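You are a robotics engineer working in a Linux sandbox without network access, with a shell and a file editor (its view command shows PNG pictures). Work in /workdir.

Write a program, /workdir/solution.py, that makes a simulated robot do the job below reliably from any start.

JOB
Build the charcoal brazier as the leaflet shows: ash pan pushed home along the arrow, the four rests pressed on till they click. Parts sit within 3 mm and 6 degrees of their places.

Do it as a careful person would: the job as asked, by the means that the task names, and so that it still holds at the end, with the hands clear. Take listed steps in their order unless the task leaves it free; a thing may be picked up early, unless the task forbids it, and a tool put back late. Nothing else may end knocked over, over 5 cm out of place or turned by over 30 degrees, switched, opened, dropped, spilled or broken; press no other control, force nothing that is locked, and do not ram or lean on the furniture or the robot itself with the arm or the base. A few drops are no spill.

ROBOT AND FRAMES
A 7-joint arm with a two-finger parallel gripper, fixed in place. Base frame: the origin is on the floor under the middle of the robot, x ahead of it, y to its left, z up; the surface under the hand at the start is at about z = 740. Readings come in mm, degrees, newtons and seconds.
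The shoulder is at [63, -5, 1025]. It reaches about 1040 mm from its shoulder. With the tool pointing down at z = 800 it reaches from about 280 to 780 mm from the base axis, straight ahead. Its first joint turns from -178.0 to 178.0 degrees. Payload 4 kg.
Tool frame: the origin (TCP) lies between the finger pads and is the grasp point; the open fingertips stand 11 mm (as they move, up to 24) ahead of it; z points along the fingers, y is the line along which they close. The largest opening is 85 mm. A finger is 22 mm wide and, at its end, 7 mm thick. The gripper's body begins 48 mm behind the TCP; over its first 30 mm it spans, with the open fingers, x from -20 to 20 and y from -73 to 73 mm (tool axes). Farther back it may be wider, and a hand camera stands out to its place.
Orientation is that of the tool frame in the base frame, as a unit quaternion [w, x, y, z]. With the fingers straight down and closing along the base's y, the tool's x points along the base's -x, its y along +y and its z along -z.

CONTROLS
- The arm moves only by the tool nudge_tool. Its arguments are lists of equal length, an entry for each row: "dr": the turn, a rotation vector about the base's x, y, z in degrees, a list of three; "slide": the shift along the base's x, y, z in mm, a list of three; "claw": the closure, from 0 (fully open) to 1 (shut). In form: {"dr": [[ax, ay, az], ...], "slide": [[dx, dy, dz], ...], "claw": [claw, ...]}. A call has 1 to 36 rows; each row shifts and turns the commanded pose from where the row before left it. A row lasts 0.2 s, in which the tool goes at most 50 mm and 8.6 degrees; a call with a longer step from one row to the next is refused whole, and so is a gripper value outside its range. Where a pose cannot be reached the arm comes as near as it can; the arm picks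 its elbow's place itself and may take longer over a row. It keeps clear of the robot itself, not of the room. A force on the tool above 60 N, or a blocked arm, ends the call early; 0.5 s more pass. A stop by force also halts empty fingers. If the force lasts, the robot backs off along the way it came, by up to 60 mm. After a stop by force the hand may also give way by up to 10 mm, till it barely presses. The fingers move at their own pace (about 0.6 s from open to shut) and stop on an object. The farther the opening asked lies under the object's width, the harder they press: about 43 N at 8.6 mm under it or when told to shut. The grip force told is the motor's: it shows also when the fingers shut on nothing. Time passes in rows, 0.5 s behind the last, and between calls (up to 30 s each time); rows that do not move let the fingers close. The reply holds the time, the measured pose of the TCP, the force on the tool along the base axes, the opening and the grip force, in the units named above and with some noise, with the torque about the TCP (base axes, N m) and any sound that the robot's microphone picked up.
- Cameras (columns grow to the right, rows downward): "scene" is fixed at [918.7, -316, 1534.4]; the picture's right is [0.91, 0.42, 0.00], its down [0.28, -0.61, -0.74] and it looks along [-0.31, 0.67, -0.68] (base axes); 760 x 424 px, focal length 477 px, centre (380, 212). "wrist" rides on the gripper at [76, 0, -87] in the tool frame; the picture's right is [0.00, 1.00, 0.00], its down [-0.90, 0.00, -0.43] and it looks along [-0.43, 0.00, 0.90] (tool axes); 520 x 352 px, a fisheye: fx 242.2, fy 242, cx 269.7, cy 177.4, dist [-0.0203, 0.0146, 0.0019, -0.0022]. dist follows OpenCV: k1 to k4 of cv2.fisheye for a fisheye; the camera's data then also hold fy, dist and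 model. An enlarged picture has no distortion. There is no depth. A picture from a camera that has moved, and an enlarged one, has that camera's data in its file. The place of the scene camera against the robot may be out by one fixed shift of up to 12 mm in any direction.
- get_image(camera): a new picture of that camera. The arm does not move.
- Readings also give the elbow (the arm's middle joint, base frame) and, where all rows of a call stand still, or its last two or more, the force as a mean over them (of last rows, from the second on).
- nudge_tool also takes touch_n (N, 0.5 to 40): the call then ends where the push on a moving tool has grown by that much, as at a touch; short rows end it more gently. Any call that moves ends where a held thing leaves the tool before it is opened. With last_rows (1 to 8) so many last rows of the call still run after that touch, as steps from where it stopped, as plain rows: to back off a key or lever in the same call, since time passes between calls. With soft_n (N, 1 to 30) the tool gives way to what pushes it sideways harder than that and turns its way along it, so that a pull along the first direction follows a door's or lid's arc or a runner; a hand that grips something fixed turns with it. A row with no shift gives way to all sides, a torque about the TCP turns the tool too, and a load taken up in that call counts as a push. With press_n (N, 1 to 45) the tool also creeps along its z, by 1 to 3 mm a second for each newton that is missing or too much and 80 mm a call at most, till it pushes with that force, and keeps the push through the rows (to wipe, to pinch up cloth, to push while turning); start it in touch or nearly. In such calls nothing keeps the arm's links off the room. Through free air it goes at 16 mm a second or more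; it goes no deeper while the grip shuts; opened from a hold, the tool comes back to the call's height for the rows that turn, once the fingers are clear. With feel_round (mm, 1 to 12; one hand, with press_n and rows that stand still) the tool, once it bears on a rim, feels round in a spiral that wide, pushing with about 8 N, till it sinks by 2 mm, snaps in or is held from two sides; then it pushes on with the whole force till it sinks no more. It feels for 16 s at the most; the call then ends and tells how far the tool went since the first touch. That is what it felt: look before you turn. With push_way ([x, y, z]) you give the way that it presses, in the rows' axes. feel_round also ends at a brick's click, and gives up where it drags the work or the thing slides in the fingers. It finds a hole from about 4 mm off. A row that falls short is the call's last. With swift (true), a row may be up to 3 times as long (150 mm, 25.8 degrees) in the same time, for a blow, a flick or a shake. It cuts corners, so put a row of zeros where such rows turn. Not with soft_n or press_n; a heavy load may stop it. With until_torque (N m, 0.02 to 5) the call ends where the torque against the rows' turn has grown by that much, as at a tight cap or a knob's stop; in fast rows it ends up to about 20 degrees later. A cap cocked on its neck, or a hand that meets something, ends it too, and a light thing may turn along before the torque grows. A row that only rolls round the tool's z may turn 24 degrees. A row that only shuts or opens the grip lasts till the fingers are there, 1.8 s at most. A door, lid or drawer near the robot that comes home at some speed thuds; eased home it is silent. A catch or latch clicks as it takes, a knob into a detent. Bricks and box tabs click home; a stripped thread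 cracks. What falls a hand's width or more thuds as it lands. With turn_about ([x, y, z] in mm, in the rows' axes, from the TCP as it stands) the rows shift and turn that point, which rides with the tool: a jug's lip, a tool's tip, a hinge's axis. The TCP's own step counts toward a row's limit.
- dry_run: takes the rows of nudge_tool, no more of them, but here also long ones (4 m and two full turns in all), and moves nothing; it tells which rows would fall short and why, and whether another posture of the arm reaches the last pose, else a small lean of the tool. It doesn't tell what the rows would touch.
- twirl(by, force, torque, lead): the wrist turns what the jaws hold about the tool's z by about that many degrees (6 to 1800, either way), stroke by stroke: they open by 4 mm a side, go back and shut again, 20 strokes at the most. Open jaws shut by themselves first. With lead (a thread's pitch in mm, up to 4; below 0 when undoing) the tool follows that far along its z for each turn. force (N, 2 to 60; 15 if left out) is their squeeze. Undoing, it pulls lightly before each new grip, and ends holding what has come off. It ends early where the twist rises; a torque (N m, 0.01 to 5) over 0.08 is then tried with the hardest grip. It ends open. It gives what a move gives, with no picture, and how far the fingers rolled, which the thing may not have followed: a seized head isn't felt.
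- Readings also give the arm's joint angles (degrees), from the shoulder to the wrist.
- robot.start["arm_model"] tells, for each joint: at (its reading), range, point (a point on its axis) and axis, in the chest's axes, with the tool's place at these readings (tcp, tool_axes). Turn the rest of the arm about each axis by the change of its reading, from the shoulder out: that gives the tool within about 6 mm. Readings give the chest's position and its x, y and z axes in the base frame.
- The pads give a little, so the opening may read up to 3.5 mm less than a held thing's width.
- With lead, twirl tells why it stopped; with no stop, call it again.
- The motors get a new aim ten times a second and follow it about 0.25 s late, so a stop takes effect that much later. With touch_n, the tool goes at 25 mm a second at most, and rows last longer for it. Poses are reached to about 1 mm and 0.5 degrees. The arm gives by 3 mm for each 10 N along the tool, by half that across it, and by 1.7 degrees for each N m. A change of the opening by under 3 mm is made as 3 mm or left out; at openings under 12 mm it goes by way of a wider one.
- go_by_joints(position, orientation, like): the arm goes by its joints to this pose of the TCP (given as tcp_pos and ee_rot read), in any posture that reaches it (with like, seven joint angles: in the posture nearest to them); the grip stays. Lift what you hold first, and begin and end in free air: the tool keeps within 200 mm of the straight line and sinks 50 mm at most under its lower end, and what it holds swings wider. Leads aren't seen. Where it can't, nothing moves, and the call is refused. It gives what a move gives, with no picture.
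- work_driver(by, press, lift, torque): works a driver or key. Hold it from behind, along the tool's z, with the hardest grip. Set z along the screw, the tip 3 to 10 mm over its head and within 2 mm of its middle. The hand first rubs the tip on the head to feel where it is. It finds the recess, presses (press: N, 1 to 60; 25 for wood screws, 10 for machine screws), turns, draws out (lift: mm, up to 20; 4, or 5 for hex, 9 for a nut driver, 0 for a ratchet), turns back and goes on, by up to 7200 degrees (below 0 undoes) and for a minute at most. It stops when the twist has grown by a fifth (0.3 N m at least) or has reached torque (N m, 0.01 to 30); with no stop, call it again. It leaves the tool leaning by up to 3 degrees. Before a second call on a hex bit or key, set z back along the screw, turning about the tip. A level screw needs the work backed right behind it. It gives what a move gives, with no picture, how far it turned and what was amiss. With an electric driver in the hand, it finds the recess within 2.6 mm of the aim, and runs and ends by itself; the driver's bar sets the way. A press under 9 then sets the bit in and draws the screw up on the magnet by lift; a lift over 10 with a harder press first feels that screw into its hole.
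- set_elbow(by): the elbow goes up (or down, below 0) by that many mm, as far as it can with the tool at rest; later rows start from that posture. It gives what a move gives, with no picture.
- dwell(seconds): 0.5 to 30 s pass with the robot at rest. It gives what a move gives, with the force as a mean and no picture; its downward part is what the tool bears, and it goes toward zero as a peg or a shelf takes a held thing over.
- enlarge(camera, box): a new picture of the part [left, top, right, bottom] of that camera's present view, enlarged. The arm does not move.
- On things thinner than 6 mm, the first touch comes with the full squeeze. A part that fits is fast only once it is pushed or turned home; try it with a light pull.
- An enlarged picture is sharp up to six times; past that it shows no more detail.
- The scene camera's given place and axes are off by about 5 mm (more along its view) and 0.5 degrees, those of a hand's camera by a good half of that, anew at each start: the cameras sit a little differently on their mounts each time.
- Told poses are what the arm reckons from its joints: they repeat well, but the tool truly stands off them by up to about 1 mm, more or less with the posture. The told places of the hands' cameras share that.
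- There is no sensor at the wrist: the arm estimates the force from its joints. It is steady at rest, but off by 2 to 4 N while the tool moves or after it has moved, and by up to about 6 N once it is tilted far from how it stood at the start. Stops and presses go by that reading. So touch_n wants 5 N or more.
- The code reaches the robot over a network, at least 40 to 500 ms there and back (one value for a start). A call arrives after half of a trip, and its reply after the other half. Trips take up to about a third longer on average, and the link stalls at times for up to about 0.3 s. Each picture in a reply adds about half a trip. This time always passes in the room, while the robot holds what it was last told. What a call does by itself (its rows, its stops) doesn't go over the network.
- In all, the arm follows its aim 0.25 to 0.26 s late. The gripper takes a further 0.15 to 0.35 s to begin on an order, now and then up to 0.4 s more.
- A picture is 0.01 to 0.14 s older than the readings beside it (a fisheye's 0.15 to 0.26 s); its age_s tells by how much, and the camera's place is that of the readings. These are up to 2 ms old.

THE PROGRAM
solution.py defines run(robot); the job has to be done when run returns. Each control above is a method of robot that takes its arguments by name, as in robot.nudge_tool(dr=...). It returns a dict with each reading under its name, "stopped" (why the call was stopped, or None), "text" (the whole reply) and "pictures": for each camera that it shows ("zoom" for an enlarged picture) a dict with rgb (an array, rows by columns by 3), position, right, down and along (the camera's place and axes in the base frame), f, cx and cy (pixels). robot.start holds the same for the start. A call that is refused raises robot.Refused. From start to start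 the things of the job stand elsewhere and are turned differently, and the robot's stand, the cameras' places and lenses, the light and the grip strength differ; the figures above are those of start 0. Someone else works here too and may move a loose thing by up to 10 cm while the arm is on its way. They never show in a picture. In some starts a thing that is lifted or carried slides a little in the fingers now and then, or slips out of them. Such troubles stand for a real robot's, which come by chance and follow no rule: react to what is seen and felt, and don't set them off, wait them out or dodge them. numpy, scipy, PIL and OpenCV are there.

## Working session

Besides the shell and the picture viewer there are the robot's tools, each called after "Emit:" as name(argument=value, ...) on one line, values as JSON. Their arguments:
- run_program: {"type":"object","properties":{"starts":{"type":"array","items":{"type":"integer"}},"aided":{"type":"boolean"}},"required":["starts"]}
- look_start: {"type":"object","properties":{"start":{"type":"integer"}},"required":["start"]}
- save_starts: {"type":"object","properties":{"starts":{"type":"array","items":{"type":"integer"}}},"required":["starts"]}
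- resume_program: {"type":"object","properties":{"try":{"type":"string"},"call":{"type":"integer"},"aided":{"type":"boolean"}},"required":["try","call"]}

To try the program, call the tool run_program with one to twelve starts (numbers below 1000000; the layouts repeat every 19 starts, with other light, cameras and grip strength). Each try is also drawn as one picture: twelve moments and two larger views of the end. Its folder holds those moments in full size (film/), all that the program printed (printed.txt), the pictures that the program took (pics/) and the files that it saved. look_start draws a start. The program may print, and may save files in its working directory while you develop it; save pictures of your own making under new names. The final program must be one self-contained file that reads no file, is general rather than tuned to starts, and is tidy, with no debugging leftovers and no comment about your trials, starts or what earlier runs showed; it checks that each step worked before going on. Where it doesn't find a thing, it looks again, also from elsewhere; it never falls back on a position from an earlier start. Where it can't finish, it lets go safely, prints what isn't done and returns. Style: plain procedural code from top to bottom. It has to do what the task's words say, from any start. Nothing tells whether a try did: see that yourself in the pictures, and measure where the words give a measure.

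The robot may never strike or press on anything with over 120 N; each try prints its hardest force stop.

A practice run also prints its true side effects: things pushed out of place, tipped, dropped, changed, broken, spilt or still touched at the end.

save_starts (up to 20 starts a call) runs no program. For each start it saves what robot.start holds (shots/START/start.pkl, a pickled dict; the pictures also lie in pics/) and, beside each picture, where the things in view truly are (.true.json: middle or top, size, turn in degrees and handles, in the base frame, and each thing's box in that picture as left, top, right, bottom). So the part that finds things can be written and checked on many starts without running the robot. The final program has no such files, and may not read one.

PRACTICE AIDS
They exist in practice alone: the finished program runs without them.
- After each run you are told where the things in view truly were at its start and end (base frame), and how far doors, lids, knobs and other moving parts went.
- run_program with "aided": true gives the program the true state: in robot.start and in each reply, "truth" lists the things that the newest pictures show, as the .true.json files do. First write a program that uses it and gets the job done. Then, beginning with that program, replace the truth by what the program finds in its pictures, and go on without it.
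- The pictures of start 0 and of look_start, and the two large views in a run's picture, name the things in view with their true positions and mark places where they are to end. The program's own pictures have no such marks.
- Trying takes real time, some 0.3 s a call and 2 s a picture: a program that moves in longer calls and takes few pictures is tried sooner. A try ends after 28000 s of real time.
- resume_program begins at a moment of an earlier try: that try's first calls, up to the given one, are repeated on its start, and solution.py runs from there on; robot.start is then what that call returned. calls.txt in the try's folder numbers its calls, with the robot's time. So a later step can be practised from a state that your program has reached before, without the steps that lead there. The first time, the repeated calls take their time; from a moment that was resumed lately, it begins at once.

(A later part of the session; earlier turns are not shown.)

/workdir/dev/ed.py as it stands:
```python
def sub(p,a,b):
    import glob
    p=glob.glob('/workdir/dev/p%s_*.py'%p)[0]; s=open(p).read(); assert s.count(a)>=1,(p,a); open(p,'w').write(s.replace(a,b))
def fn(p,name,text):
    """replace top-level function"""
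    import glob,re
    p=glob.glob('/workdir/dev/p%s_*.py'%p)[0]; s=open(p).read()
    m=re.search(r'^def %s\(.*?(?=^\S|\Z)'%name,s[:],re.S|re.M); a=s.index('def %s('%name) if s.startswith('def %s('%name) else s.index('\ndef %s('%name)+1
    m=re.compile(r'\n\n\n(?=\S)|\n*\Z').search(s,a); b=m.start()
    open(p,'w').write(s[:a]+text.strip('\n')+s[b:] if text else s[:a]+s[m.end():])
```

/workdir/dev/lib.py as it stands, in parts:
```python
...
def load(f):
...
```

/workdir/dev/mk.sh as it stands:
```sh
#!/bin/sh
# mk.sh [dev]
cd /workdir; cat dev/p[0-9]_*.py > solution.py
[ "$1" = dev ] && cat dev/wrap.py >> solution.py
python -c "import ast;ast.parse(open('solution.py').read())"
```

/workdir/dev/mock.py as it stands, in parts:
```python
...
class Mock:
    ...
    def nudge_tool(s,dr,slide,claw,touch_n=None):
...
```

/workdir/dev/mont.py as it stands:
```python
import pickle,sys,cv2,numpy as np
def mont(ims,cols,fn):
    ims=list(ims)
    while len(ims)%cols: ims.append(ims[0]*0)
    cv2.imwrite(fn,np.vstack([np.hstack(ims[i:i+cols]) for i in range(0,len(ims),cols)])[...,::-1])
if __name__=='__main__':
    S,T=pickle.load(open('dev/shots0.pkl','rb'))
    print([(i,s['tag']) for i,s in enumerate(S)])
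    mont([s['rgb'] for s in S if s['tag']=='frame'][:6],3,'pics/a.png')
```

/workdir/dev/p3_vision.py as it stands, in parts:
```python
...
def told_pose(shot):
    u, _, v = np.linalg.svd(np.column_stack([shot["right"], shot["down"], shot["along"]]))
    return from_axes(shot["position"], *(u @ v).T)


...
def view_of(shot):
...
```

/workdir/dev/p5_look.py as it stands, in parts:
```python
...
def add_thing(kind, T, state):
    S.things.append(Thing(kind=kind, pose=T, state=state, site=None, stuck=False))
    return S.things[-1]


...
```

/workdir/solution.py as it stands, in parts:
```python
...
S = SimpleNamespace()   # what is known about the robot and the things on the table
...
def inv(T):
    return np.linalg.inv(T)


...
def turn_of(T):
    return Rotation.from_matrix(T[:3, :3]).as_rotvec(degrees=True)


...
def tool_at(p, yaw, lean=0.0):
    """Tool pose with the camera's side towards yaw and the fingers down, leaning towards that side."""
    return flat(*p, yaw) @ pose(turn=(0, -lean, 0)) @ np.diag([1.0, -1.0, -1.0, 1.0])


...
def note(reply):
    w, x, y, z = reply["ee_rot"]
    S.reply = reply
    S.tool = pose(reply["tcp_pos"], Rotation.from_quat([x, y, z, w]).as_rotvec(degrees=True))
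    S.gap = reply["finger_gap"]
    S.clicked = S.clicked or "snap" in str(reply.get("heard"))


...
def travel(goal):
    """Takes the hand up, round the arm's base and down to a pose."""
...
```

```bash
cd /workdir; head -215 runs/013_start8/log.txt | cut -c1-190
```

```text
   31   take_stock 
        frame [ 33.9 547.8] err [ 0.8  2.4 -2. ] yaw -0.3 truetilt 0 esttilt 0.0
        bowl [ 61.1 660.4] err [ 1.1  2.2 -0. ] yaw 0.3 truetilt 0 esttilt 0.0
        griddle [  1.1 741. ] err [-0.1  0.7 -0.4] yaw -0.2 truetilt 0 esttilt 0.0
        pan [  8.1 489.5] err [0.5 3.6 0.5] yaw 0.2 truetilt 0 esttilt 0.0
        rack [ 62.9 404.1] -
        wall [ 60.6 461.6] err [-0.6  1.3  0. ] yaw 0.2 truetilt 2 esttilt 0.0
        wall [ 62.1 423.2] err [-0.8  0.9  0. ] yaw 0.2 truetilt 2 esttilt 0.0
        wall [ 63.8 385.1] err [2.  3.6 0. ] yaw 0.2 truetilt 2 esttilt 0.0
        front [ 65.9 347.4] err [1.8 4.2 0. ] yaw 0.2 truetilt 2 esttilt 0.0
        grate [ -4.7 548.9] err [ 1.1  2.4 -0. ] yaw -0.1 truetilt 0 esttilt 0.0
        rest [-14.1 605.7] err [ 0.5  2.4 -1. ] yaw 0.0 truetilt 0 esttilt 0.0
        rest [ 26.5 400.9] err [ 0.6  3.1 -1. ] yaw -0.0 truetilt 0 esttilt 0.0
        rest [ 50.  608.1] err [ 1.2  2.6 -1. ] yaw -0.0 truetilt 0 esttilt 0.0
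        rest [ 84.4 543.3] err [ 0.1  3.7 -1. ] yaw -0.0 truetilt 0 esttilt 0.0
        leaflet [ 22.4 874.2] err [ 2.   2.8 -0.5] yaw -0.3 truetilt 0 esttilt 0.0 trim [-0.  -2.6 -0.7  0.2 -0.3 -0.1]
   31 install ======== wall #16
   54   confirm wall True pic8 share [0.66, 0.78, 0.95] err [2. 3. 0.] yaw -0.2 truetilt 2 esttilt 0.0
   57   aim calls 3 left 0.53 0.13
   57     #24 rows 9 tcp [230.4 345.2 830.5] F [-0.7 -0.5  0.2] gap 22.1 touch 13.0  
   59   feel short -1.5
   61   grasp wall True gap 1.9 lean 0 j7 77
   62   gauge pic9 share [0.91, 0.87] moved [-0.9  1.3  2.5  0.6  0.3  0.2] err [ 0.2  1.4 -3.4] yaw -0.4 truetilt 0 esttilt 0.8
   62 line_up #27
   67   confirm frame True pic10 share [0.91] err [ 0.8  2.4 -2. ] yaw -0.2 truetilt 0 esttilt 0.0
   68   gauge pic11 share [0.93, 0.89] moved [-0.4 -0.1  2.1 -0.1 -0.  -0. ] err [ 1.   0.9 -5.4] yaw 0.1 truetilt 1 esttilt 0.4
   71   aim calls 3 left 0.47 0.34
   71     #36 rows 26 tcp [561.4 362.1 844.6] F [ 1.4 -3.9 -0.7] gap 2.6 touch 13.0  
   77   feel short -0.5
   83   confirm frame True pic12 share [0.96] err [ 1.2  2.1 -2. ] yaw -0.3 truetilt 0 esttilt 0.0
   83   sits True pic12 share [0.98] off [ 0.5 -0.   1.8  0.  -0.  -0. ] | err [-0.6  2.7  1.8] yaw -0.3 truetilt 0 esttilt 0.0
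   83 install ======== wall #41
   88   confirm wall True pic13 share [0.95] err [-0.7  0.5  0. ] yaw -0.1 truetilt 2 esttilt 0.0
   91   aim calls 3 left 0.69 0.26
   91     #49 rows 9 tcp [258.3 374.5 831.5] F [ 0.9 -0.9  1.7] gap 22.1 touch 13.0  
   93   feel short -0.5
   94   grasp wall True gap 1.9 lean 0 j7 79
   96   gauge pic14 share [0.9, 0.95] moved [ 0.5  1.   2.8  0.5 -1.4  0.2] err [-0.3  1.6 -3.1] yaw 0.0 truetilt 0 esttilt 1.6
   96 line_up #52
  101   confirm frame True pic15 share [0.92] err [ 0.4  2.5 -2. ] yaw -0.3 truetilt 0 esttilt 0.0
  102   gauge pic16 share [0.68, 0.65] moved [ 0.7 -0.6  0.4 -0.9  1.4 -0. ] err [ 2.2  1.3 -3.8] yaw 0.4 truetilt 2 esttilt 1.6
  105   aim calls 3 left 0.82 0.17
  105     #61 rows 26 tcp [457.5 352.9 843.7] F [ 2.9 -4.1  0.8] gap 1.9 touch 13.0  
  111   feel short 0.0
  117   confirm frame True pic17 share [0.95] err [ 0.8  2.4 -2. ] yaw -0.4 truetilt 0 esttilt 0.0
  117   sits True pic17 share [1.0] off [-0.3  0.3  0.1  0.   0.   0. ] | err [0.3 2.  0.1] yaw -0.4 truetilt 0 esttilt 0.0
  117 install ======== wall #66
  122   confirm wall True pic18 share [0.94] err [-0.6  0.3  0. ] yaw -0.1 truetilt 2 esttilt 0.0
  125   aim calls 3 left 1.04 0.37
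  125     #74 rows 9 tcp [285.4 399.9 830.9] F [ 0.8 -1.5  0.9] gap 22.1 touch 13.0  
  128   feel short -1.1
  129   grasp wall True gap 1.9 lean 0 j7 79
  130   gauge pic19 share [0.93, 0.95] moved [-0.7  1.3  1.7  0.5  0.2  0.2] err [ 0.7  1.3 -1.7] yaw -0.6 truetilt 0 esttilt 0.7
  130 line_up #77
  136   confirm frame True pic20 share [0.88] err [ 0.9  2.7 -2. ] yaw -0.1 truetilt 0 esttilt 0.0
  137   gauge pic21 share [0.63, 0.62] moved [ 0.1 -1.   0.  -1.   0.4 -0.1] err [ 1.4  0.3 -2.4] yaw -0.1 truetilt 1 esttilt 1.2
  140   aim calls 3 left 1.36 0.56
  140     #86 rows 26 tcp [572.9 256.6 841.7] F [ 1.4 -3.5  1.6] gap 1.9 touch 13.0  
  146   feel short -0.5
  151   confirm frame True pic22 share [0.94] err [ 0.5  2.6 -2. ] yaw -0.3 truetilt 0 esttilt 0.0
  151   sits True pic22 share [1.0] off [ 0.5  0.2  0.1 -0.2 -0.  -0.1] | err [-0.1  1.6  0.1] yaw -0.4 truetilt 0 esttilt 0.2
  151 install ======== front #91
  156   confirm front True pic23 share [0.98] err [ 1.5  3.7 -0. ] yaw -0.2 truetilt 2 esttilt 0.0
  159   aim calls 3 left 0.54 0.33
  159     #99 rows 8 tcp [200.9 316.8 831. ] F [ 0.1 -1.5  0.9] gap 22.1 touch 13.0  
  161   feel short -1.0
  163   grasp front True gap 1.9 lean 0 j7 73
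  164   gauge pic24 share [0.84, 0.87] moved [ 0.4  1.1  2.5  0.8 -1.  -0.1] err [-0.4  1.6 -3.3] yaw -0.1 truetilt 0 esttilt 1.5
  164 line_up #102
  169   confirm frame True pic25 share [0.91] err [ 0.7  1.8 -2. ] yaw -0.4 truetilt 0 esttilt 0.0
  170   gauge pic26 share [0.85, 0.86] moved [ 1.   0.2  1.4 -0.5 -0.9  0.1] err [-0.   1.6 -4.2] yaw -0.4 truetilt 1 esttilt 1.1
  173   aim calls 3 left 0.98 0.29
  173     #111 rows 26 tcp [466.  246.6 844.7] F [-3.5 -0.1  1.6] gap 1.9 touch 13.0  
  178   feel short 0.4
  184   confirm frame True pic27 share [0.88] err [ 1.5  2.6 -2. ] yaw -0.4 truetilt 0 esttilt 0.0
  184   sits True pic27 share [0.91] off [0.2 0.5 0.4 0.2 0.1 0. ] | err [0.5 2.4 0.4] yaw -0.3 truetilt 0 esttilt 0.2
  184 install ======== pan #116
  186   confirm frame True pic28 share [0.84] err [ 1.2  2.8 -2. ] yaw -0.3 truetilt 0 esttilt 0.0
  186   confirm rest True pic28 share [0.91] err [ 0.8  2.7 -1. ] yaw -0.0 truetilt 0 esttilt 0.0
  189   confirm pan True pic29 share [0.66] err [2.7 5.3 0.5] yaw 0.1 truetilt 0 esttilt 0.0
  189   confirm grate True pic29 share [0.94] err [ 0.5  2.9 -0. ] yaw 0.2 truetilt 0 esttilt 0.0
  189   confirm rest True pic29 share [0.82] err [-0.5  2.4 -1. ] yaw -0.0 truetilt 0 esttilt 0.0
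  189   confirm rest True pic29 share [0.77] err [ 1.9  3.  -1. ] yaw -0.0 truetilt 0 esttilt 0.0
  191   confirm frame True pic30 share [0.85] err [ 1.   2.9 -2. ] yaw -0.4 truetilt 0 esttilt 0.0
  191   confirm rest True pic30 share [0.94] err [ 0.9  2.8 -1. ] yaw -0.0 truetilt 0 esttilt 0.0
  191 shift rest lifts=True 200mm 0deg blockers []
  200   spot rest False pic31 share [0.05] err [ 0.9  2.8 -1. ] yaw -0.0 truetilt 0 esttilt 0.0
  200 seek #126
  204   spot rest True pic32 share [0.87] err [ 1.4  3.1 -1. ] yaw -0.0 truetilt 0 esttilt 0.0
  204   grasp rest False gap 44.2 lean 0 j7 -2
  204 install ======== pan #129
  205   confirm pan True pic33 share [0.72] err [2.2 5.6 0.5] yaw -0.1 truetilt 0 esttilt 0.0
  205   confirm rest True pic33 share [0.87] err [ 1.3  3.  -1. ] yaw -0.0 truetilt 0 esttilt 0.0
  207   confirm frame True pic34 share [0.78] err [ 1.5  3.8 -2. ] yaw -0.3 truetilt 0 esttilt 0.0
  207   confirm pan True pic34 share [0.64] err [3.2 5.7 0.5] yaw 0.0 truetilt 0 esttilt 0.0
  207   confirm grate True pic34 share [0.92] err [ 1.  3. -0.] yaw 0.0 truetilt 0 esttilt 0.0
  207   confirm rest True pic34 share [0.84] err [ 0.3  2.  -1. ] yaw -0.0 truetilt 0 esttilt 0.0
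  207   confirm rest True pic34 share [0.55] err [ 5.7  4.9 -1. ] yaw -0.0 truetilt 0 esttilt 0.0
  210   confirm pan True pic35 share [0.74] err [1.4 5.4 0.5] yaw -0.2 truetilt 0 esttilt 0.0
  210   confirm rest True pic35 share [0.45] err [ 7.4  5.3 -1. ] yaw -0.0 truetilt 0 esttilt 0.0
  210 shift rest lifts=True 175mm 0deg blockers []
  216   spot rest True pic36 share [0.28] err [ 3.6  1.6 -1. ] yaw -0.0 truetilt 0 esttilt 0.0
  218   aim calls 3 left 0.69 0.42
  218     #143 rows 9 tcp [421.3 177.1 766.2] F [ 1.9 -0.9  0. ] gap 44.2 touch 13.0  
  221   feel short -0.3
  223   grasp rest True gap 25.6 lean 0 j7 -20
  224   gauge pic37 share [0.12, 0.27] moved [0. 0. 0. 0. 0. 0.] err [ 2.6 -1.5 -1.7] yaw -0.0 truetilt 0 esttilt 0.0
  224 !! shift #146 the rest has slid too far in the fingers
  224 recover #146
  224 set_down #146
  229     #150 rows 7 tcp [422.3 177.7 766.3] F [ 0.  -1.6  1.2] gap 25.6 touch 13.0  
  231   feel short 0.8
  236 install ======== pan #153
  238   confirm frame True pic38 share [0.86] err [ 1.1  2.4 -2. ] yaw -0.4 truetilt 0 esttilt 0.0
  238   confirm pan True pic38 share [0.74] err [1.8 4.  0.5] yaw -0.3 truetilt 0 esttilt 0.0
  238   confirm rest True pic38 share [0.91] err [-0.   1.6 -1. ] yaw -0.0 truetilt 0 esttilt 0.0
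  240   confirm pan True pic39 share [0.6] err [2.9 5.3 0.5] yaw -0.1 truetilt 0 esttilt 0.0
  240   confirm grate True pic39 share [0.9] err [ 0.9  2.7 -0. ] yaw 0.2 truetilt 0 esttilt 0.0
  240   confirm rest True pic39 share [0.68] err [ 2.3  2.7 -1. ] yaw -0.0 truetilt 0 esttilt 0.0
  243   confirm frame True pic40 share [0.86] err [ 1.1  2.7 -2. ] yaw -0.4 truetilt 0 esttilt 0.0
  243   confirm pan True pic40 share [0.74] err [1.8 4.8 0.5] yaw -0.2 truetilt 0 esttilt 0.0
  243   confirm rest True pic40 share [0.88] err [ 0.2  2.3 -1. ] yaw -0.0 truetilt 0 esttilt 0.0
  243 shift rest lifts=True 200mm 0deg blockers []
  248   spot rest True pic41 share [0.46] err [-0.2  2.2 -1. ] yaw -0.0 truetilt 0 esttilt 0.0
  250   aim calls 3 left 0.39 0.23
  250     #167 rows 9 tcp [420.1 181.6 766.5] F [ 0.7 -1.7  0.4] gap 44.2 touch 13.0  
  253   feel short -0.0
  254   grasp rest True gap 25.3 lean 0 j7 -0
  256   gauge pic42 share [0.15, 0.7] moved [-2.3 -2.3  2.1 -0.1  1.4  0.4] err [-1.8  2.6 -3.2] yaw -0.0 truetilt 0 esttilt 1.2
  256 set_down #170
  262     #174 rows 7 tcp [622.1 178.9 767.4] F [ 0.7 -1.5 -0.2] gap 25.3 touch 13.0  
  264   feel short -0.1
  267 install ======== pan #176
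  271   confirm pan True pic43 share [0.71] err [2.4 5.  0.5] yaw -0.3 truetilt 0 esttilt 0.0
  274   confirm frame True pic44 share [0.77] err [ 1.5  3.5 -2. ] yaw -0.2 truetilt 0 esttilt 0.0
  274   confirm pan True pic44 share [0.62] err [3.2 5.4 0.5] yaw 0.0 truetilt 0 esttilt 0.0
  274   confirm grate True pic44 share [0.92] err [ 1.3  3.  -0. ] yaw 0.2 truetilt 0 esttilt 0.0
  274   confirm rest True pic44 share [0.86] err [ 0.4  2.1 -1. ] yaw -0.0 truetilt 0 esttilt 0.0
  274   confirm rest True pic44 share [0.79] err [ 1.   2.4 -1. ] yaw -0.0 truetilt 0 esttilt 0.0
  279   spot pan True pic45 share [0.77, 0.59] err [-0.1  2.9  0.5] yaw -0.2 truetilt 0 esttilt 0.0
  282   aim calls 3 left 0.39 0.41
  282     #189 rows 9 tcp [496.2  78.6 771.8] F [ 0.9 -2.   0.8] gap 22.1 touch 13.0  
  285   feel short 0.0
  286   grasp pan True gap 2.9 lean 8 j7 71
  287   gauge pic46 share [0.86, 0.86] moved [-0.4 -1.8 -0.4  0.9 -0.4  0.3] err [0.8 2.7 0.2] yaw -0.4 truetilt 1 esttilt 1.2
  287 line_up #192
  291   confirm frame True pic47 share [0.86] err [ 0.3  2.6 -2. ] yaw -0.2 truetilt 0 esttilt 0.0
  294   gauge pic48 share [0.81, 0.81] moved [-0.3  0.  -0.1  0.   0.2 -0. ] err [-0.4  2.1  0.2] yaw -0.2 truetilt 1 esttilt 0.1
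  296   aim calls 3 left 0.68 0.07
  296     #201 rows 26 tcp [362.6 190.4 792.8] F [-0.6 -0.8  0.1] gap 2.9 touch 13.0  
  302   feel short 0.4
  302   confirm frame True pic49 share [0.61] err [-0.1  1.9 -2. ] yaw -0.4 truetilt 0 esttilt 0.0
  302   gauge pic50 share [0.83, 0.83] moved [-0.2 -0.1 -0.6  0.   0.   0. ] err [-0.5  2.8  0.3] yaw -0.1 truetilt 1 esttilt 0.2
  305   aim calls 3 left 1.19 0.28
  305     #207 rows 17 tcp [415.4 254.1 792. ] F [-0.1 -2.4 -1.8] gap 2.9 touch 9  
  309   feel short 0.3
  309     #208 rows 1 tcp [417.4 254.1 789.4] F [ 0.  -0.9  0.7] gap 2.9 touch 13.0  
  310   feel short 0.9
  313 push_home #210
  319     #215 rows 8 tcp [398.4 168.2 796.3] F [ 0.6 -3.1  1.6] gap 0.0 touch 13.0  
  321   feel short 0.1
  321     #216 rows 13 tcp [436.3 213.5 796.3] F [-1.9 -6.5  0.7] gap 0.0 touch 10  
  325   feel short 2.2
  330   confirm frame True pic51 share [0.89] err [ 0.9  2.8 -2. ] yaw -0.3 truetilt 0 esttilt 0.0
  330   sits False pic51 share [0.68] off [ 1.3 -3.1 -1.1 -0.2  0.1 -0.2] | err [-0.7  0.9 -0.6] yaw 0.5 truetilt 0 esttilt 0.2
  330 install ======== pan #220
  330 push_home #220
  335     #224 rows 9 tcp [430.  206.4 796.9] F [ 0.4 -1.3  0.6] gap 0.0 touch 13.0  
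  338   feel short 0.7
  338     #225 rows 3 tcp [436.1 213.6 796.3] F [-1.4 -6.1  1.8] gap 0.0 touch 10  
  339   feel short 3.5
  344   confirm frame True pic52 share [0.9] err [ 0.9  2.9 -2. ] yaw -0.3 truetilt 0 esttilt 0.0
  344   sits True pic52 share [0.72] off [ 1.2  2.1 -1.1 -0.6 -0.  -0.3] | err [ 2.7  5.3 -0.6] yaw 0.3 truetilt 0 esttilt 0.6
  344 install ======== bowl #229
  347   confirm bowl True pic53 share [0.85] err [ 0.8  2.8 -0. ] yaw 0.0 truetilt 0 esttilt 0.0
  347   confirm rest True pic53 share [0.86] err [ 0.7  2.5 -1. ] yaw 0.0 truetilt 0 esttilt 0.0
  352   spot bowl True pic54 share [0.7] err [ 0.8  1.5 -0. ] yaw 0.1 truetilt 0 esttilt 0.0
  355   aim calls 3 left 1.46 0.42
  355     #239 rows 9 tcp [311.1 525.1 816.8] F [ 0.5 -1.1  1.3] gap 24.0 touch 13.0  
  357   feel short -1.2
  359   grasp bowl True gap 3.8 lean 0 j7 70
  360   gauge pic55 share [0.74, 0.74] moved [-1.1  1.6  0.8  0.7  0.5  0.2] err [ 0.6  1.3 -0.7] yaw -0.1 truetilt 1 esttilt 1.3
  360 line_up #242
  365   confirm frame True pic56 share [0.62] err [ 0.7  3.2 -2. ] yaw -0.1 truetilt 0 esttilt 0.0
  368   gauge pic57 share [0.73, 0.45] moved [ 0.9 -2.7 -0.8  0.4  0.2 -0.1] err [-0.4  2.1 -0.6] yaw -0.2 truetilt 0 esttilt 0.6
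  371   aim calls 3 left 0.22 0.46
  371     #251 rows 18 tcp [450.  360.8 878.2] F [-0.4 -3.2  1.4] gap 3.8 touch 13.0  
  375   feel short 1.7
  380   confirm frame True pic58 share [0.66] err [ 0.4  2.2 -2. ] yaw -0.3 truetilt 0 esttilt 0.0
  380   sits True pic58 share [0.85] off [-0.   1.3 -0.6  0.2  0.  -0. ] | err [ 0.1  2.1 -1.6] yaw -0.3 truetilt 0 esttilt 0.2
  380 install ======== grate #255
  383   confirm grate True pic59 share [0.96] err [ 0.8  2.5 -0. ] yaw 0.3 truetilt 0 esttilt 0.0
  383   confirm rest True pic59 share [0.93] err [-0.2  2.5 -1. ] yaw 0.0 truetilt 0 esttilt 0.0
  383   confirm rest True pic59 share [0.7] err [ 1.1  1.8 -1. ] yaw -0.0 truetilt 0 esttilt 0.0
  388   spot grate True pic60 share [0.64] err [ 0.1  2.5 -0. ] yaw 0.2 truetilt 0 esttilt 0.0
  391   aim calls 3 left 1.24 0.41
  391     #265 rows 9 tcp [605.  -44.7 771.3] F [ 0.6 -1.   1.9] gap 38.1 touch 13.0  
  394   feel short -1.4
  395   grasp grate True gap 16.0 lean 0 j7 33
  396   gauge pic61 share [0.72, 0.71] moved [-0.2 -1.8  1.7  0.7  0.7  0. ] err [-0.6  2.2 -1. ] yaw 0.3 truetilt 0 esttilt 1.1
  396 line_up #268
  401   confirm frame True pic62 share [0.77] err [ 1.1  3.2 -2. ] yaw -0.3 truetilt 0 esttilt 0.0
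  403   gauge pic63 share [0.74, 0.73] moved [ 1.1 -0.4 -0.2  0.  -0.  -0.1] err [-0.2  2.1 -1. ] yaw -0.4 truetilt 1 esttilt 0.3
  406   aim calls 3 left 0.87 0.32
  406     #277 rows 18 tcp [515.7 304.5 837.2] F [ 1.2 -0.9  1.6] gap 16.0 touch 13.0  
  410   feel short 1.5
  416   confirm frame True pic64 share [0.73] err [ 1.   3.4 -2. ] yaw -0.3 truetilt 0 esttilt 0.0
  416   sits True pic64 share [0.94] off [-0.8 -1.5 -0.3 -0.  -0.2  0.1] | err [-0.3  2.  -1.3] yaw -0.2 truetilt 0 esttilt 0.2
  416 install ======== rest #282
  419   confirm rest True pic65 share [0.65] err [ 0.8  6.5 -1. ] yaw -0.0 truetilt 0 esttilt 0.0
  426   spot rest True pic66 share [0.39] err [-0.   2.3 -1. ] yaw 0.0 truetilt 0 esttilt 0.0
  428   aim calls 3 left 1.29 0.25
  428     #292 rows 8 tcp [113.1 539.6 766.5] F [-0.4 -1.3  0.7] gap 44.2 touch 13.0  
  431   feel short -0.0
  432   grasp rest True gap 25.6 lean 0 j7 -5
```

```bash
cd /workdir; sed -n '216,275p' runs/013_start8/log.txt | cut -c1-170; sed -n '20,26p;33,38p' runs/013_start8/calls.txt | cut -c1-420
```

```text
  433   gauge pic67 share [0.75, 0.24] moved [-2.7 -0.8  1.7 -0.1  1.2 -0.4] err [-1.1 -0.2 -3.2] yaw 0.0 truetilt 0 esttilt 1.1
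  433 line_up #295
  440   confirm frame True pic68 share [0.52] err [ 2.   2.4 -2. ] yaw -0.2 truetilt 0 esttilt 0.0
  441   gauge pic69 share [0.76, 0.41] moved [ 0.1 -0.6 -0.2 -0.  -0.7 -0.2] err [-1.   0.4 -2.8] yaw 0.0 truetilt 2 esttilt 0.9
  444   aim calls 3 left 0.95 0.31
  444     #304 rows 7 tcp [624.2 315.9 892. ] F [ 0.7 -2.  -0.3] gap 25.6 touch 10 stopped in row 7: the force on the tool changed by as much as was asked; the commanded 
  446   feel short 7.0
  446 line_up #304
  448   confirm frame True pic70 share [0.57] err [ 3.5  3.  -2. ] yaw -0.4 truetilt 0 esttilt 0.0
  450   gauge pic71 share [0.76, 0.28] moved [ 0.6 -0.6 -0.1  0.1 -0.1 -0.1] err [-1.4  0.5 -3. ] yaw -0.0 truetilt 1 esttilt 0.3
  453   aim calls 3 left 1.18 0.68
  453     #313 rows 7 tcp [625.5 314.7 892.2] F [ 0.1 -2.3  2.1] gap 25.6 touch 10 stopped in row 7: the force on the tool changed by as much as was asked; the commanded 
  455   feel short 7.3
  455 line_up #313
  457   confirm frame True pic72 share [0.57] err [ 3.4  3.2 -2. ] yaw -0.4 truetilt 0 esttilt 0.0
  459   gauge pic73 share [0.8, 0.78] moved [-0.1  0.1 -0.1  0.1 -0.  -0.4] err [-1.5  1.1 -3.1] yaw -0.0 truetilt 1 esttilt 0.3
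  461   aim calls 3 left 0.75 0.63
  461     #322 rows 7 tcp [626.4 315.3 892.3] F [ 0.1 -1.7  0.4] gap 25.6 touch 10 stopped in row 7: the force on the tool changed by as much as was asked; the commanded 
  464   feel short 7.5
  464 !! install #322 the rest does not go into its place
  464 recover #322
  464 set_down #322
  471     #326 rows 7 tcp [116.8 540.8 767.6] F [ 0.3 -1.8 -0.5] gap 25.3 touch 13.0  
  473   feel short 0.8
  478 install ======== rest #329
  480   confirm rest True pic74 share [0.67] err [ 0.2  5.  -1. ] yaw 0.0 truetilt 0 esttilt 0.0
  485   spot rest True pic75 share [0.61] err [-0.1  1.3 -1. ] yaw -0.0 truetilt 0 esttilt 0.0
  488   aim calls 3 left 0.16 0.34
  488     #339 rows 8 tcp [114.3 540.2 766.4] F [ 1.7 -1.2  0.7] gap 44.2 touch 13.0  
  490   feel short -0.1
  492   grasp rest True gap 25.3 lean 0 j7 -16
  493   gauge pic76 share [0.72, 0.74] moved [-2.  -1.2  1.7 -0.3  1.7 -0.1] err [-1.   0.3 -3.4] yaw -0.0 truetilt 0 esttilt 1.4
  493 line_up #342
  499   confirm frame True pic77 share [0.54] err [ 3.7  3.7 -2. ] yaw 0.0 truetilt 0 esttilt 0.0
  501   gauge pic78 share [0.75, 0.72] moved [ 0.7 -0.7 -0.4  0.1 -0.6  0.1] err [-1.2  0.4 -3.1] yaw -0.0 truetilt 1 esttilt 0.5
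  504   aim calls 3 left 0.36 0.42
  504     #351 rows 7 tcp [625.1 316.3 892.4] F [-0.2 -2.4  1.3] gap 25.3 touch 10 stopped in row 7: the force on the tool changed by as much as was asked; the commanded 
  506   feel short 7.6
  506 line_up #351
  508   confirm frame True pic79 share [0.52] err [ 1.8  2.8 -2. ] yaw -0.1 truetilt 0 esttilt 0.0
  510   gauge pic80 share [0.75, 0.74] moved [ 0.4  0.5 -0.3 -0.3 -0.3  0.1] err [-1.3  0.6 -2.9] yaw -0.0 truetilt 1 esttilt 0.4
  513   aim calls 3 left 0.49 0.18
  513     #360 rows 7 tcp [623.  314.7 892.4] F [ 1.1 -1.3  0.2] gap 25.3 touch 10 stopped in row 7: the force on the tool changed by as much as was asked; the commanded 
  515   feel short 7.9
  515 line_up #360
  517   confirm frame True pic81 share [0.54] err [ 2.8  2.7 -2. ] yaw -0.2 truetilt 0 esttilt 0.0
  519   gauge pic82 share [0.75, 0.74] moved [-0.1 -0.6 -0.6  0.4 -0.   0.1] err [-1.  -0.3 -2.7] yaw -0.0 truetilt 1 esttilt 0.3
  522   aim calls 3 left 1.42 0.52
  522     #369 rows 7 tcp [625.5 314.  892.4] F [-0.9 -2.1  1.9] gap 25.3 touch 10 stopped in row 7: the force on the tool changed by as much as was asked; the commanded 
  524   feel short 8.5
  524 !! install #369 the rest does not go into its place
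  524 recover #369
  524 set_down #369
  531     #373 rows 7 tcp [116.8 540.4 766.8] F [-0.2 -1.9  2.1] gap 25.3 touch 13.0  
  533   feel short 0.9
  538 install ======== rest #376
  540   confirm rest True pic83 share [0.56] err [-3.  2. -1.] yaw -0.0 truetilt 0 esttilt 0.0
  545   spot rest True pic84 share [0.55] err [ 0.2  1.2 -1. ] yaw 0.0 truetilt 0 esttilt 0.0
  548   aim calls 3 left 1.56 0.53
  548     #386 rows 8 tcp [115.8 541.4 767.2] F [ 0.4 -1.2  0.6] gap 44.2 touch 13.0  
20 54.2 s enlarge
21 55.2 s nudge_tool
22 56.1 s nudge_tool
23 56.9 s nudge_tool
24 59.4 s nudge_tool
25 60.9 s nudge_tool
26 62.1 s nudge_tool
33 69.5 s nudge_tool
34 70.4 s nudge_tool
35 71.2 s nudge_tool
36 77.1 s nudge_tool
37 78.4 s nudge_tool
38 80.2 s nudge_tool
```

```bash
cd /workdir; sed -n '17,95p' runs/013_start4/log.txt | cut -c1-170 | grep -v "confirm \(rest\|pan\|grate\|bowl\)"
```

```text
   33 install ======== wall #16
   47   confirm frame True pic8 share [0.75, 0.84, 0.93] err [ 1.9 -1.5 -2. ] yaw 0.1 truetilt 0 esttilt 0.0
   47 shift frame lifts=False 25mm 45deg blockers []
   61   spot frame True pic9 share [0.96] err [ 1.4 -0.8 -2. ] yaw 0.2 truetilt 0 esttilt 0.0
   64   aim calls 3 left 0.17 0.24
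   64     #26 rows 8 tcp [546.3 277.6 847.5] F [ 0.2 -1.1  0.8] gap 44.4 touch 13.0  
   67   feel short -1.0
   68   grasp frame True gap 20.0 lean 0 j7 36
   68     #28 rows 15 tcp [489.5 315.7 847.8] F [-1.5 -7.3  0.4] gap 22.9 touch 28  
   76 seek #30
   79   spot frame True pic10 share [0.93] err [ 1.2  0.2 -2. ] yaw -0.3 truetilt 0 esttilt 0.0
   79 install ======== wall #33
   86   confirm wall True pic11 share [0.92] err [3.  1.4 0. ] yaw -0.0 truetilt 2 esttilt 0.0
   90   aim calls 3 left 0.95 0.23
   90     #41 rows 9 tcp [232.4 411.9 833.7] F [ 1.7 -0.7  0.6] gap 22.0 touch 13.0  
   92   feel short -0.1
   94   grasp wall True gap 2.0 lean 12 j7 94
   95   gauge pic12 share [0.91, 0.77] moved [ 0.2  1.8  1.7 -0.4 -1.9 -0.2] err [ 2.2 -0.  -1.6] yaw -0.0 truetilt 0 esttilt 2.0
   95 line_up #44
  102   confirm frame True pic13 share [0.88] err [ 0.5 -0.4 -2. ] yaw -0.1 truetilt 0 esttilt 0.0
  103   gauge pic14 share [0.92, 0.91] moved [ 0.8 -1.   2.   0.7 -1.6  0.1] err [-0.3 -1.4  0.5] yaw -0.1 truetilt 2 esttilt 2.4
  107   aim calls 3 left 0.53 0.52
  107     #53 rows 26 tcp [484.8 477.6 930.4] F [ 0.9 -1.  -0.8] gap 2.0 touch 13.0 stopped in row 12: the force on the tool changed by as much as was asked; the commande
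  110   feel short 84.8
  110 line_up #53
  112   confirm frame True pic15 share [0.93] err [ 1.4 -0.6 -2. ] yaw -0.3 truetilt 0 esttilt 0.0
  114   gauge pic16 share [0.93, 0.92] moved [ 0.6  0.1  1.9 -0.1 -1.6  0. ] err [-1.1 -1.3 -0.3] yaw -0.3 truetilt 4 esttilt 1.8
  117   aim calls 3 left 0.94 0.35
  117     #62 rows 27 tcp [484.1 476.7 929.7] F [ 0.5 -0.9  0.5] gap 2.0 touch 13.0 stopped in row 13: the force on the tool changed by as much as was asked; the commande
  120   feel short 82.4
  120 line_up #62
  123   confirm frame True pic17 share [0.91] err [ 1.8 -0.3 -2. ] yaw -0.3 truetilt 0 esttilt 0.0
  124   gauge pic18 share [0.93, 0.93] moved [-1.  -0.1  1.3  0.1 -2.   0. ] err [-2.8 -2.6 -1.5] yaw -0.3 truetilt 5 esttilt 2.1
  128   aim calls 3 left 0.47 0.35
  128     #71 rows 26 tcp [484.7 477.6 945.9] F [-1.2 -2.1 -1.2] gap 2.0 touch 13.0 stopped in row 10: the force on the tool changed by as much as was asked; the commande
  130   feel short 97.0
  130 !! install #71 the wall does not go into its place
  130 recover #71
  130 set_down #71
  138     #75 rows 6 tcp [232.7 411.6 844.9] F [-2.  -1.4  9.2] gap 2.3 touch 13.0  
  140   feel short 5.5
  145 install ======== wall #78
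  148   confirm wall True pic19 share [0.94] err [-0.6  1.8  0. ] yaw 0.2 truetilt 0 esttilt 0.0
  151   aim calls 3 left 1.12 0.31
  151     #86 rows 8 tcp [233.4 411.7 833.6] F [ 2.1 -0.5  1.1] gap 22.0 touch 13.0  
  154   feel short -0.2
  155   grasp wall True gap 2.3 lean 12 j7 91
  157   gauge pic20 share [0.74, 0.92] moved [-0.7  1.5  7.3 -0.6 -7.5 -0.4] err [ 3.3 -1.  -7.2] yaw -0.3 truetilt 0 esttilt 7.6
  157 line_up #89
  163   confirm frame True pic21 share [0.89] err [ 1.5 -0.5 -2. ] yaw -0.3 truetilt 0 esttilt 0.0
  165   gauge pic22 share [0.92, 0.92] moved [-2.  -0.6 -0.1 -0.2 -1.1 -0.1] err [-4.1 -4.1 -7.9] yaw -0.2 truetilt 8 esttilt 0.9
  168   aim calls 3 left 0.55 0.17
  168     #98 rows 26 tcp [486.7 479.7 924.3] F [-0.7  0.6  0.1] gap 2.0 touch 13.0 stopped in row 15: the force on the tool changed by as much as was asked; the commande
  172   feel short 74.4
  172 line_up #98
  174   confirm frame True pic23 share [0.93] err [ 1.7 -0.5 -2. ] yaw -0.3 truetilt 0 esttilt 0.0
  176   gauge pic24 share [0.93, 0.93] moved [-0.8  0.3 -0.2 -0.2  0.1  0.1] err [-4.5 -4.3 -8.7] yaw 0.6 truetilt 10 esttilt 0.4
  179   aim calls 3 left 0.54 0.49
  179     #107 rows 26 tcp [489.2 480.  924. ] F [-0.7 -1.7  1.4] gap 2.0 touch 13.0 stopped in row 15: the force on the tool changed by as much as was asked; the command
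  183   feel short 74.0
  183 line_up #107
  185   confirm frame True pic25 share [0.94] err [ 1.8 -0.7 -2. ] yaw -0.3 truetilt 0 esttilt 0.0
  187   gauge pic26 share [0.89, 0.94] moved [-0.5  0.1 -0.1  0.1  0.2  0. ] err [-4.7 -4.3 -8.9] yaw 0.5 truetilt 11 esttilt 0.3
  190   aim calls 3 left 0.82 0.64
  190     #116 rows 26 tcp [489.2 481.  924.2] F [1.3 0.5 0.9] gap 2.0 touch 13.0 stopped in row 15: the force on the tool changed by as much as was asked; the commanded 
  194   feel short 74.1
  194 !! install #116 the wall does not go into its place
  194 recover #116
  194 set_down #116
  201     #120 rows 7 tcp [231.2 412.5 862.2] F [ 1.8 -1.6 -1. ] gap 2.0 touch 13.0 stopped in row 5: the force on the tool changed by as much as was asked; the commanded
  203   feel short 21.5
  203 !! set_down #120 something is under the wall
  203 recover #120
  203 set_down #120
  208     #124 rows 7 tcp [230.5 413.  859.2] F [ 0.8 -0.3 -1.1] gap 2.0 touch 13.0 stopped in row 6: the force on the tool changed by as much as was asked; the commanded
  210   feel short 18.6
  210 !! set_down #124 something is under the wall
```

```bash
cd /workdir; cat dev/p[0-9]_*.py > solution.py; cat >> solution.py <<'E'

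def run(robot):
    np.set_printoptions(precision=2, suppress=True, linewidth=200)
    S.robot, S.claw, S.opening, S.clicked = robot, 0.5, 30, False
    S.things, S.frame, S.rack, S.held = [], None, None, None
    note(robot.start); f=open('log.txt','w')
    def e(G): return np.r_[S.tool[:3,3]-G[:3,3], turn_of(S.tool@inv(G))]
    def raw(d,w=(0,0,0),n=0): note(robot.nudge_tool(dr=[list(w)]+[[0,0,0]]*n,slide=[list(d)]+[[0,0,0]]*n,claw=[S.claw]*(n+1)))
    for k,G in enumerate([tool_at((520,300,950),40),tool_at((640,100,960),-60,12),tool_at((350,100,930),100)]):
        travel(G); print('goal',k,'end',e(G),file=f)
        if k==0: print(S.reply['text'],file=f)
        for s in (0.5,0.5,2): note(robot.dwell(seconds=s)); print('  dwell',e(G),file=f)
        raw((0,0,0)); print('  zero',e(G),file=f)
        raw((0,0,0)); print('  zero',e(G),file=f)
        for i in range(3):
            x=e(G); raw(-x[:3],-x[3:]); a=e(G); note(robot.dwell(seconds=0.5)); print('  corr',a,'then',e(G),file=f)
        for d in ((2,0,0),(2,0,0),(-2,0,0),(-2,0,0),(0,.5,0),(0,.5,0),(0,.5,0),(0,-.5,0),(0,-.5,0),(0,-.5,0)):
            raw(d,n=1); print('  step',d,e(G),file=f)
        x=e(G); note(robot.nudge_tool(dr=[[0,0,0]]*8,slide=[[0,0,-5]]*8,claw=[S.claw]*8,touch_n=15)); print('  down40',e(G),file=f)
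        r=robot.enlarge(camera='wrist',box=[110,32,430,352]); note(r); print('  pic',e(G),r['pictures']['zoom'].get('age_s'),file=f)
    raw((0,0,0)); print(S.reply['text'],file=f)
    f.close()
E
grep -m2 "stopped in row" runs/013_start4/log.txt
```

```text
  107     #53 rows 26 tcp [484.8 477.6 930.4] F [ 0.9 -1.  -0.8] gap 2.0 touch 13.0 stopped in row 12: the force on the tool changed by as much as was asked; the commanded pose now lies on the row's line, as far along as the tool got 
  117     #62 rows 27 tcp [484.1 476.7 929.7] F [ 0.5 -0.9  0.5] gap 2.0 touch 13.0 stopped in row 13: the force on the tool changed by as much as was asked; the commanded pose now lies on the row's line, as far along as the tool got 
```

Emit:
run_program(starts=[8], aided=true)

```text
start 8: the program crashed; ended at 30 s after 24 calls; force stops 0; side effects: none; picture: runs/014_start8/film.png
truly, at the start (base frame, mm): brazier frame middle [514.0, 303.0, 803.0], turned -40.0 degrees; brazier front middle [200.0, 313.0, 793.0], turned -45.0 degrees; brazier wall middle [228.0, 342.0, 793.0], turned -45.0 degrees; brazier wall middle [259.0, 373.0, 793.0], turned -45.0 degrees; brazier wall middle [287.0, 401.0, 793.0], turned -45.0 degrees; ash pan middle [545.0, 66.0, 757.0], turned -42.0 degrees; fire bowl middle [378.0, 576.0, 775.0], turned 38.0 degrees; fire grate middle [606.0, -47.0, 756.0], turned -61.0 degrees; round griddle middle [801.0, 14.0, 760.0], turned 145.0 degrees; griddle rest middle [450.0, 463.0, 755.0], turned -36.0 degrees; griddle rest middle [418.0, 176.0, 755.0], turned -67.0 degrees; griddle rest middle [113.0, 537.0, 755.0], turned 126.0 degrees; griddle rest middle [647.0, -150.0, 755.0], turned 141.0 degrees
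truly, at the end (base frame, mm): brazier frame middle [514.0, 303.0, 803.0], turned -40.0 degrees; brazier front middle [200.0, 313.0, 793.0], turned -45.0 degrees; brazier wall middle [228.0, 342.0, 793.0], turned -45.0 degrees; brazier wall middle [259.0, 373.0, 793.0], turned -45.0 degrees; brazier wall middle [287.0, 401.0, 793.0], turned -45.0 degrees; ash pan middle [545.0, 66.0, 757.0], turned -42.0 degrees; fire bowl middle [378.0, 576.0, 775.0], turned 38.0 degrees; fire grate middle [606.0, -47.0, 756.0], turned -61.0 degrees; round griddle middle [801.0, 14.0, 760.0], turned 145.0 degrees; griddle rest middle [450.0, 463.0, 755.0], turned -36.0 degrees; griddle rest middle [418.0, 176.0, 755.0], turned -67.0 degrees; griddle rest middle [113.0, 537.0, 755.0], turned 126.0 degrees; griddle rest middle [647.0, -150.0, 755.0], turned 141.0 degrees; charcoal brazier leaflet middle [866.0, 331.0, 873.0], turned -52.0 degrees
Traceback (most recent call last):
  File "solution.py", line 1478, in run
    r=robot.enlarge(camera='wrist',box=[110,32,430,352]); note(r); print('  pic',e(G),r['pictures']['zoom'].get('age_s'),file=f)
                                                          ~~~~^^^
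  File "solution.py", line 765, in note
    w, x, y, z = reply["ee_rot"]
                 ~~~~~^^^^^^^^^^
KeyError: 'ee_rot'
```

```bash
cd /workdir; cat runs/014_start8/log.txt | cut -c1-200
```

```text
goal 0 end [-0.2  -0.3  -0.5   0.04 -0.11 -0.23]
time_s: 4.6
tcp_pos: [519.8, 299.7, 949.5]
ee_rot: [0.0, 0.94, 0.34, 0.001]
contact_force: [-0.2, -2.1, 0.3]
ft_torque: [0.25, -0.16, 0.23]
finger_gap: 42.9
gripper_force: 0.0
joint angles: [50.7, 39.0, 33.3, 73.4, -21.1, 73.6, 22.3]
elbow: [233.9, 203.0, 1350.0]
joints allow a turn about the tool's z of: [220.0, -200.0]
chest position: [-0.0, 0.1, 1024.8]
chest axes: [[1.0, 0.0, 0.0], [0.0, 1.0, 0.0], [0.0, 0.0, 1.0]]
  dwell [-0.4  -0.3   0.    0.04 -0.11 -0.12]
  dwell [-0.4  -0.3  -0.2   0.04 -0.11 -0.12]
  dwell [-0.4  -0.3  -0.1   0.04 -0.11 -0.12]
  zero [-0.4  -0.3  -0.1   0.04 -0.11 -0.12]
  zero [-0.4  -0.3  -0.1   0.04 -0.11 -0.12]
  corr [ 0.6  -0.5  -0.3   0.04 -0.11 -0.12] then [ 0.6  -0.5  -0.2   0.04 -0.11 -0.12]
  corr [0.1  0.6  0.8  0.21 0.44 0.39] then [0.1  0.6  0.8  0.21 0.44 0.39]
  corr [-0.3  -0.5  -0.4  -0.47 -0.05 -0.12] then [-0.3  -0.3  -0.1  -0.36 -0.01 -0.12]
  step (2, 0, 0) [ 1.9  -0.4  -0.2  -0.36 -0.01 -0.12]
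  step (2, 0, 0) [ 3.8  -0.3  -0.9  -0.36 -0.01 -0.12]
  step (-2, 0, 0) [ 1.9  -0.4   0.3  -0.36 -0.01 -0.12]
  step (-2, 0, 0) [ 0.   -0.2  -0.1  -0.36 -0.01 -0.12]
  step (0, 0.5, 0) [ 0.1   0.9  -0.1  -0.36 -0.01 -0.12]
  step (0, 0.5, 0) [ 0.1   0.8  -0.1  -0.36 -0.01 -0.12]
  step (0, 0.5, 0) [ 0.    1.9  -0.1  -0.36 -0.01 -0.12]
  step (0, -0.5, 0) [ 0.    0.8  -0.3  -0.36 -0.01 -0.12]
  step (0, -0.5, 0) [ 0.    0.8  -0.4  -0.36 -0.01 -0.12]
  step (0, -0.5, 0) [-0.2   0.   -0.2  -0.36 -0.01 -0.12]
  down40 [  0.1   -0.1  -40.4   -0.47  -0.05  -0.12]
```

```bash
cd /workdir; export OMP_NUM_THREADS=1 OPENBLAS_NUM_THREADS=1
cat >> dev/lib.py <<'E'
def shots(run):
    return pickle.load(open(glob.glob('/workdir/runs/%s/shots.pkl'%run)[0],'rb'))
def state(z):
    """restore the program's state at a logged picture, give its view"""
    z=dict(z,rgb=cv2.imdecode(z['rgb'],1)); S.tool,S.gap,S.trim,S.grip=z['tool'],z['gap'],z['trim'],z['grip']; S.things=[]; S.held=S.frame=S.rack=None
    for k,st,T,site in z['things']:
        t=add_thing(k,T,st); t.site=site
        if k=='frame': S.frame=t
        if k=='rack': S.rack=t
    if z['held']: S.held=min((t for t in S.things if t.kind==z['held'] and t.state!='built'),key=lambda t:np.linalg.norm((t.pose-S.tool@S.grip)[:2,3]))
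    S.mount=MOUNT
    v=view_of(z); v.rgb=z['rgb']; v.truth=z['truth']; return v
_s=pickle.load(open('/workdir/shots/0/start.pkl','rb')); S.clicked=False; note(_s); S.lens=_s['pictures']['wrist']; MOUNT=S.mount=inv(S.tool)@told_pose(S.lens)
def tru(v,kind,near):
    a=min((a for a in v.truth if a['name'].split()[-1]==kind),key=lambda a:np.linalg.norm(np.subtract(a['centre'],near[:3]))); return a
E
python - <<'E'
exec(open('/workdir/dev/lib.py').read())
Z=shots('013_start8'); print({k:v for k,v in Z[69].items() if k in('position','right','down','along','f','age_s')}); print(MOUNT)
ims=[]
for i in (69,68,66,37,14,50):
    v=state(Z[i]); ims.append(v.rgb)
mont(ims,3,'/tmp/a.png')
E
```

```text
{'position': array([ 675.6,  377.5, 1002.8]), 'right': array([ 0.75, -0.66, -0.  ]), 'down': array([-0.58, -0.67,  0.45]), 'along': array([-0.3 , -0.34, -0.89]), 'f': 1156.9, 'age_s': 0.182}
[[ -0.    -0.9   -0.43  75.6 ]
 [  1.    -0.     0.    -1.1 ]
 [ -0.    -0.43   0.9  -86.5 ]
 [  0.     0.     0.     1.  ]]
```

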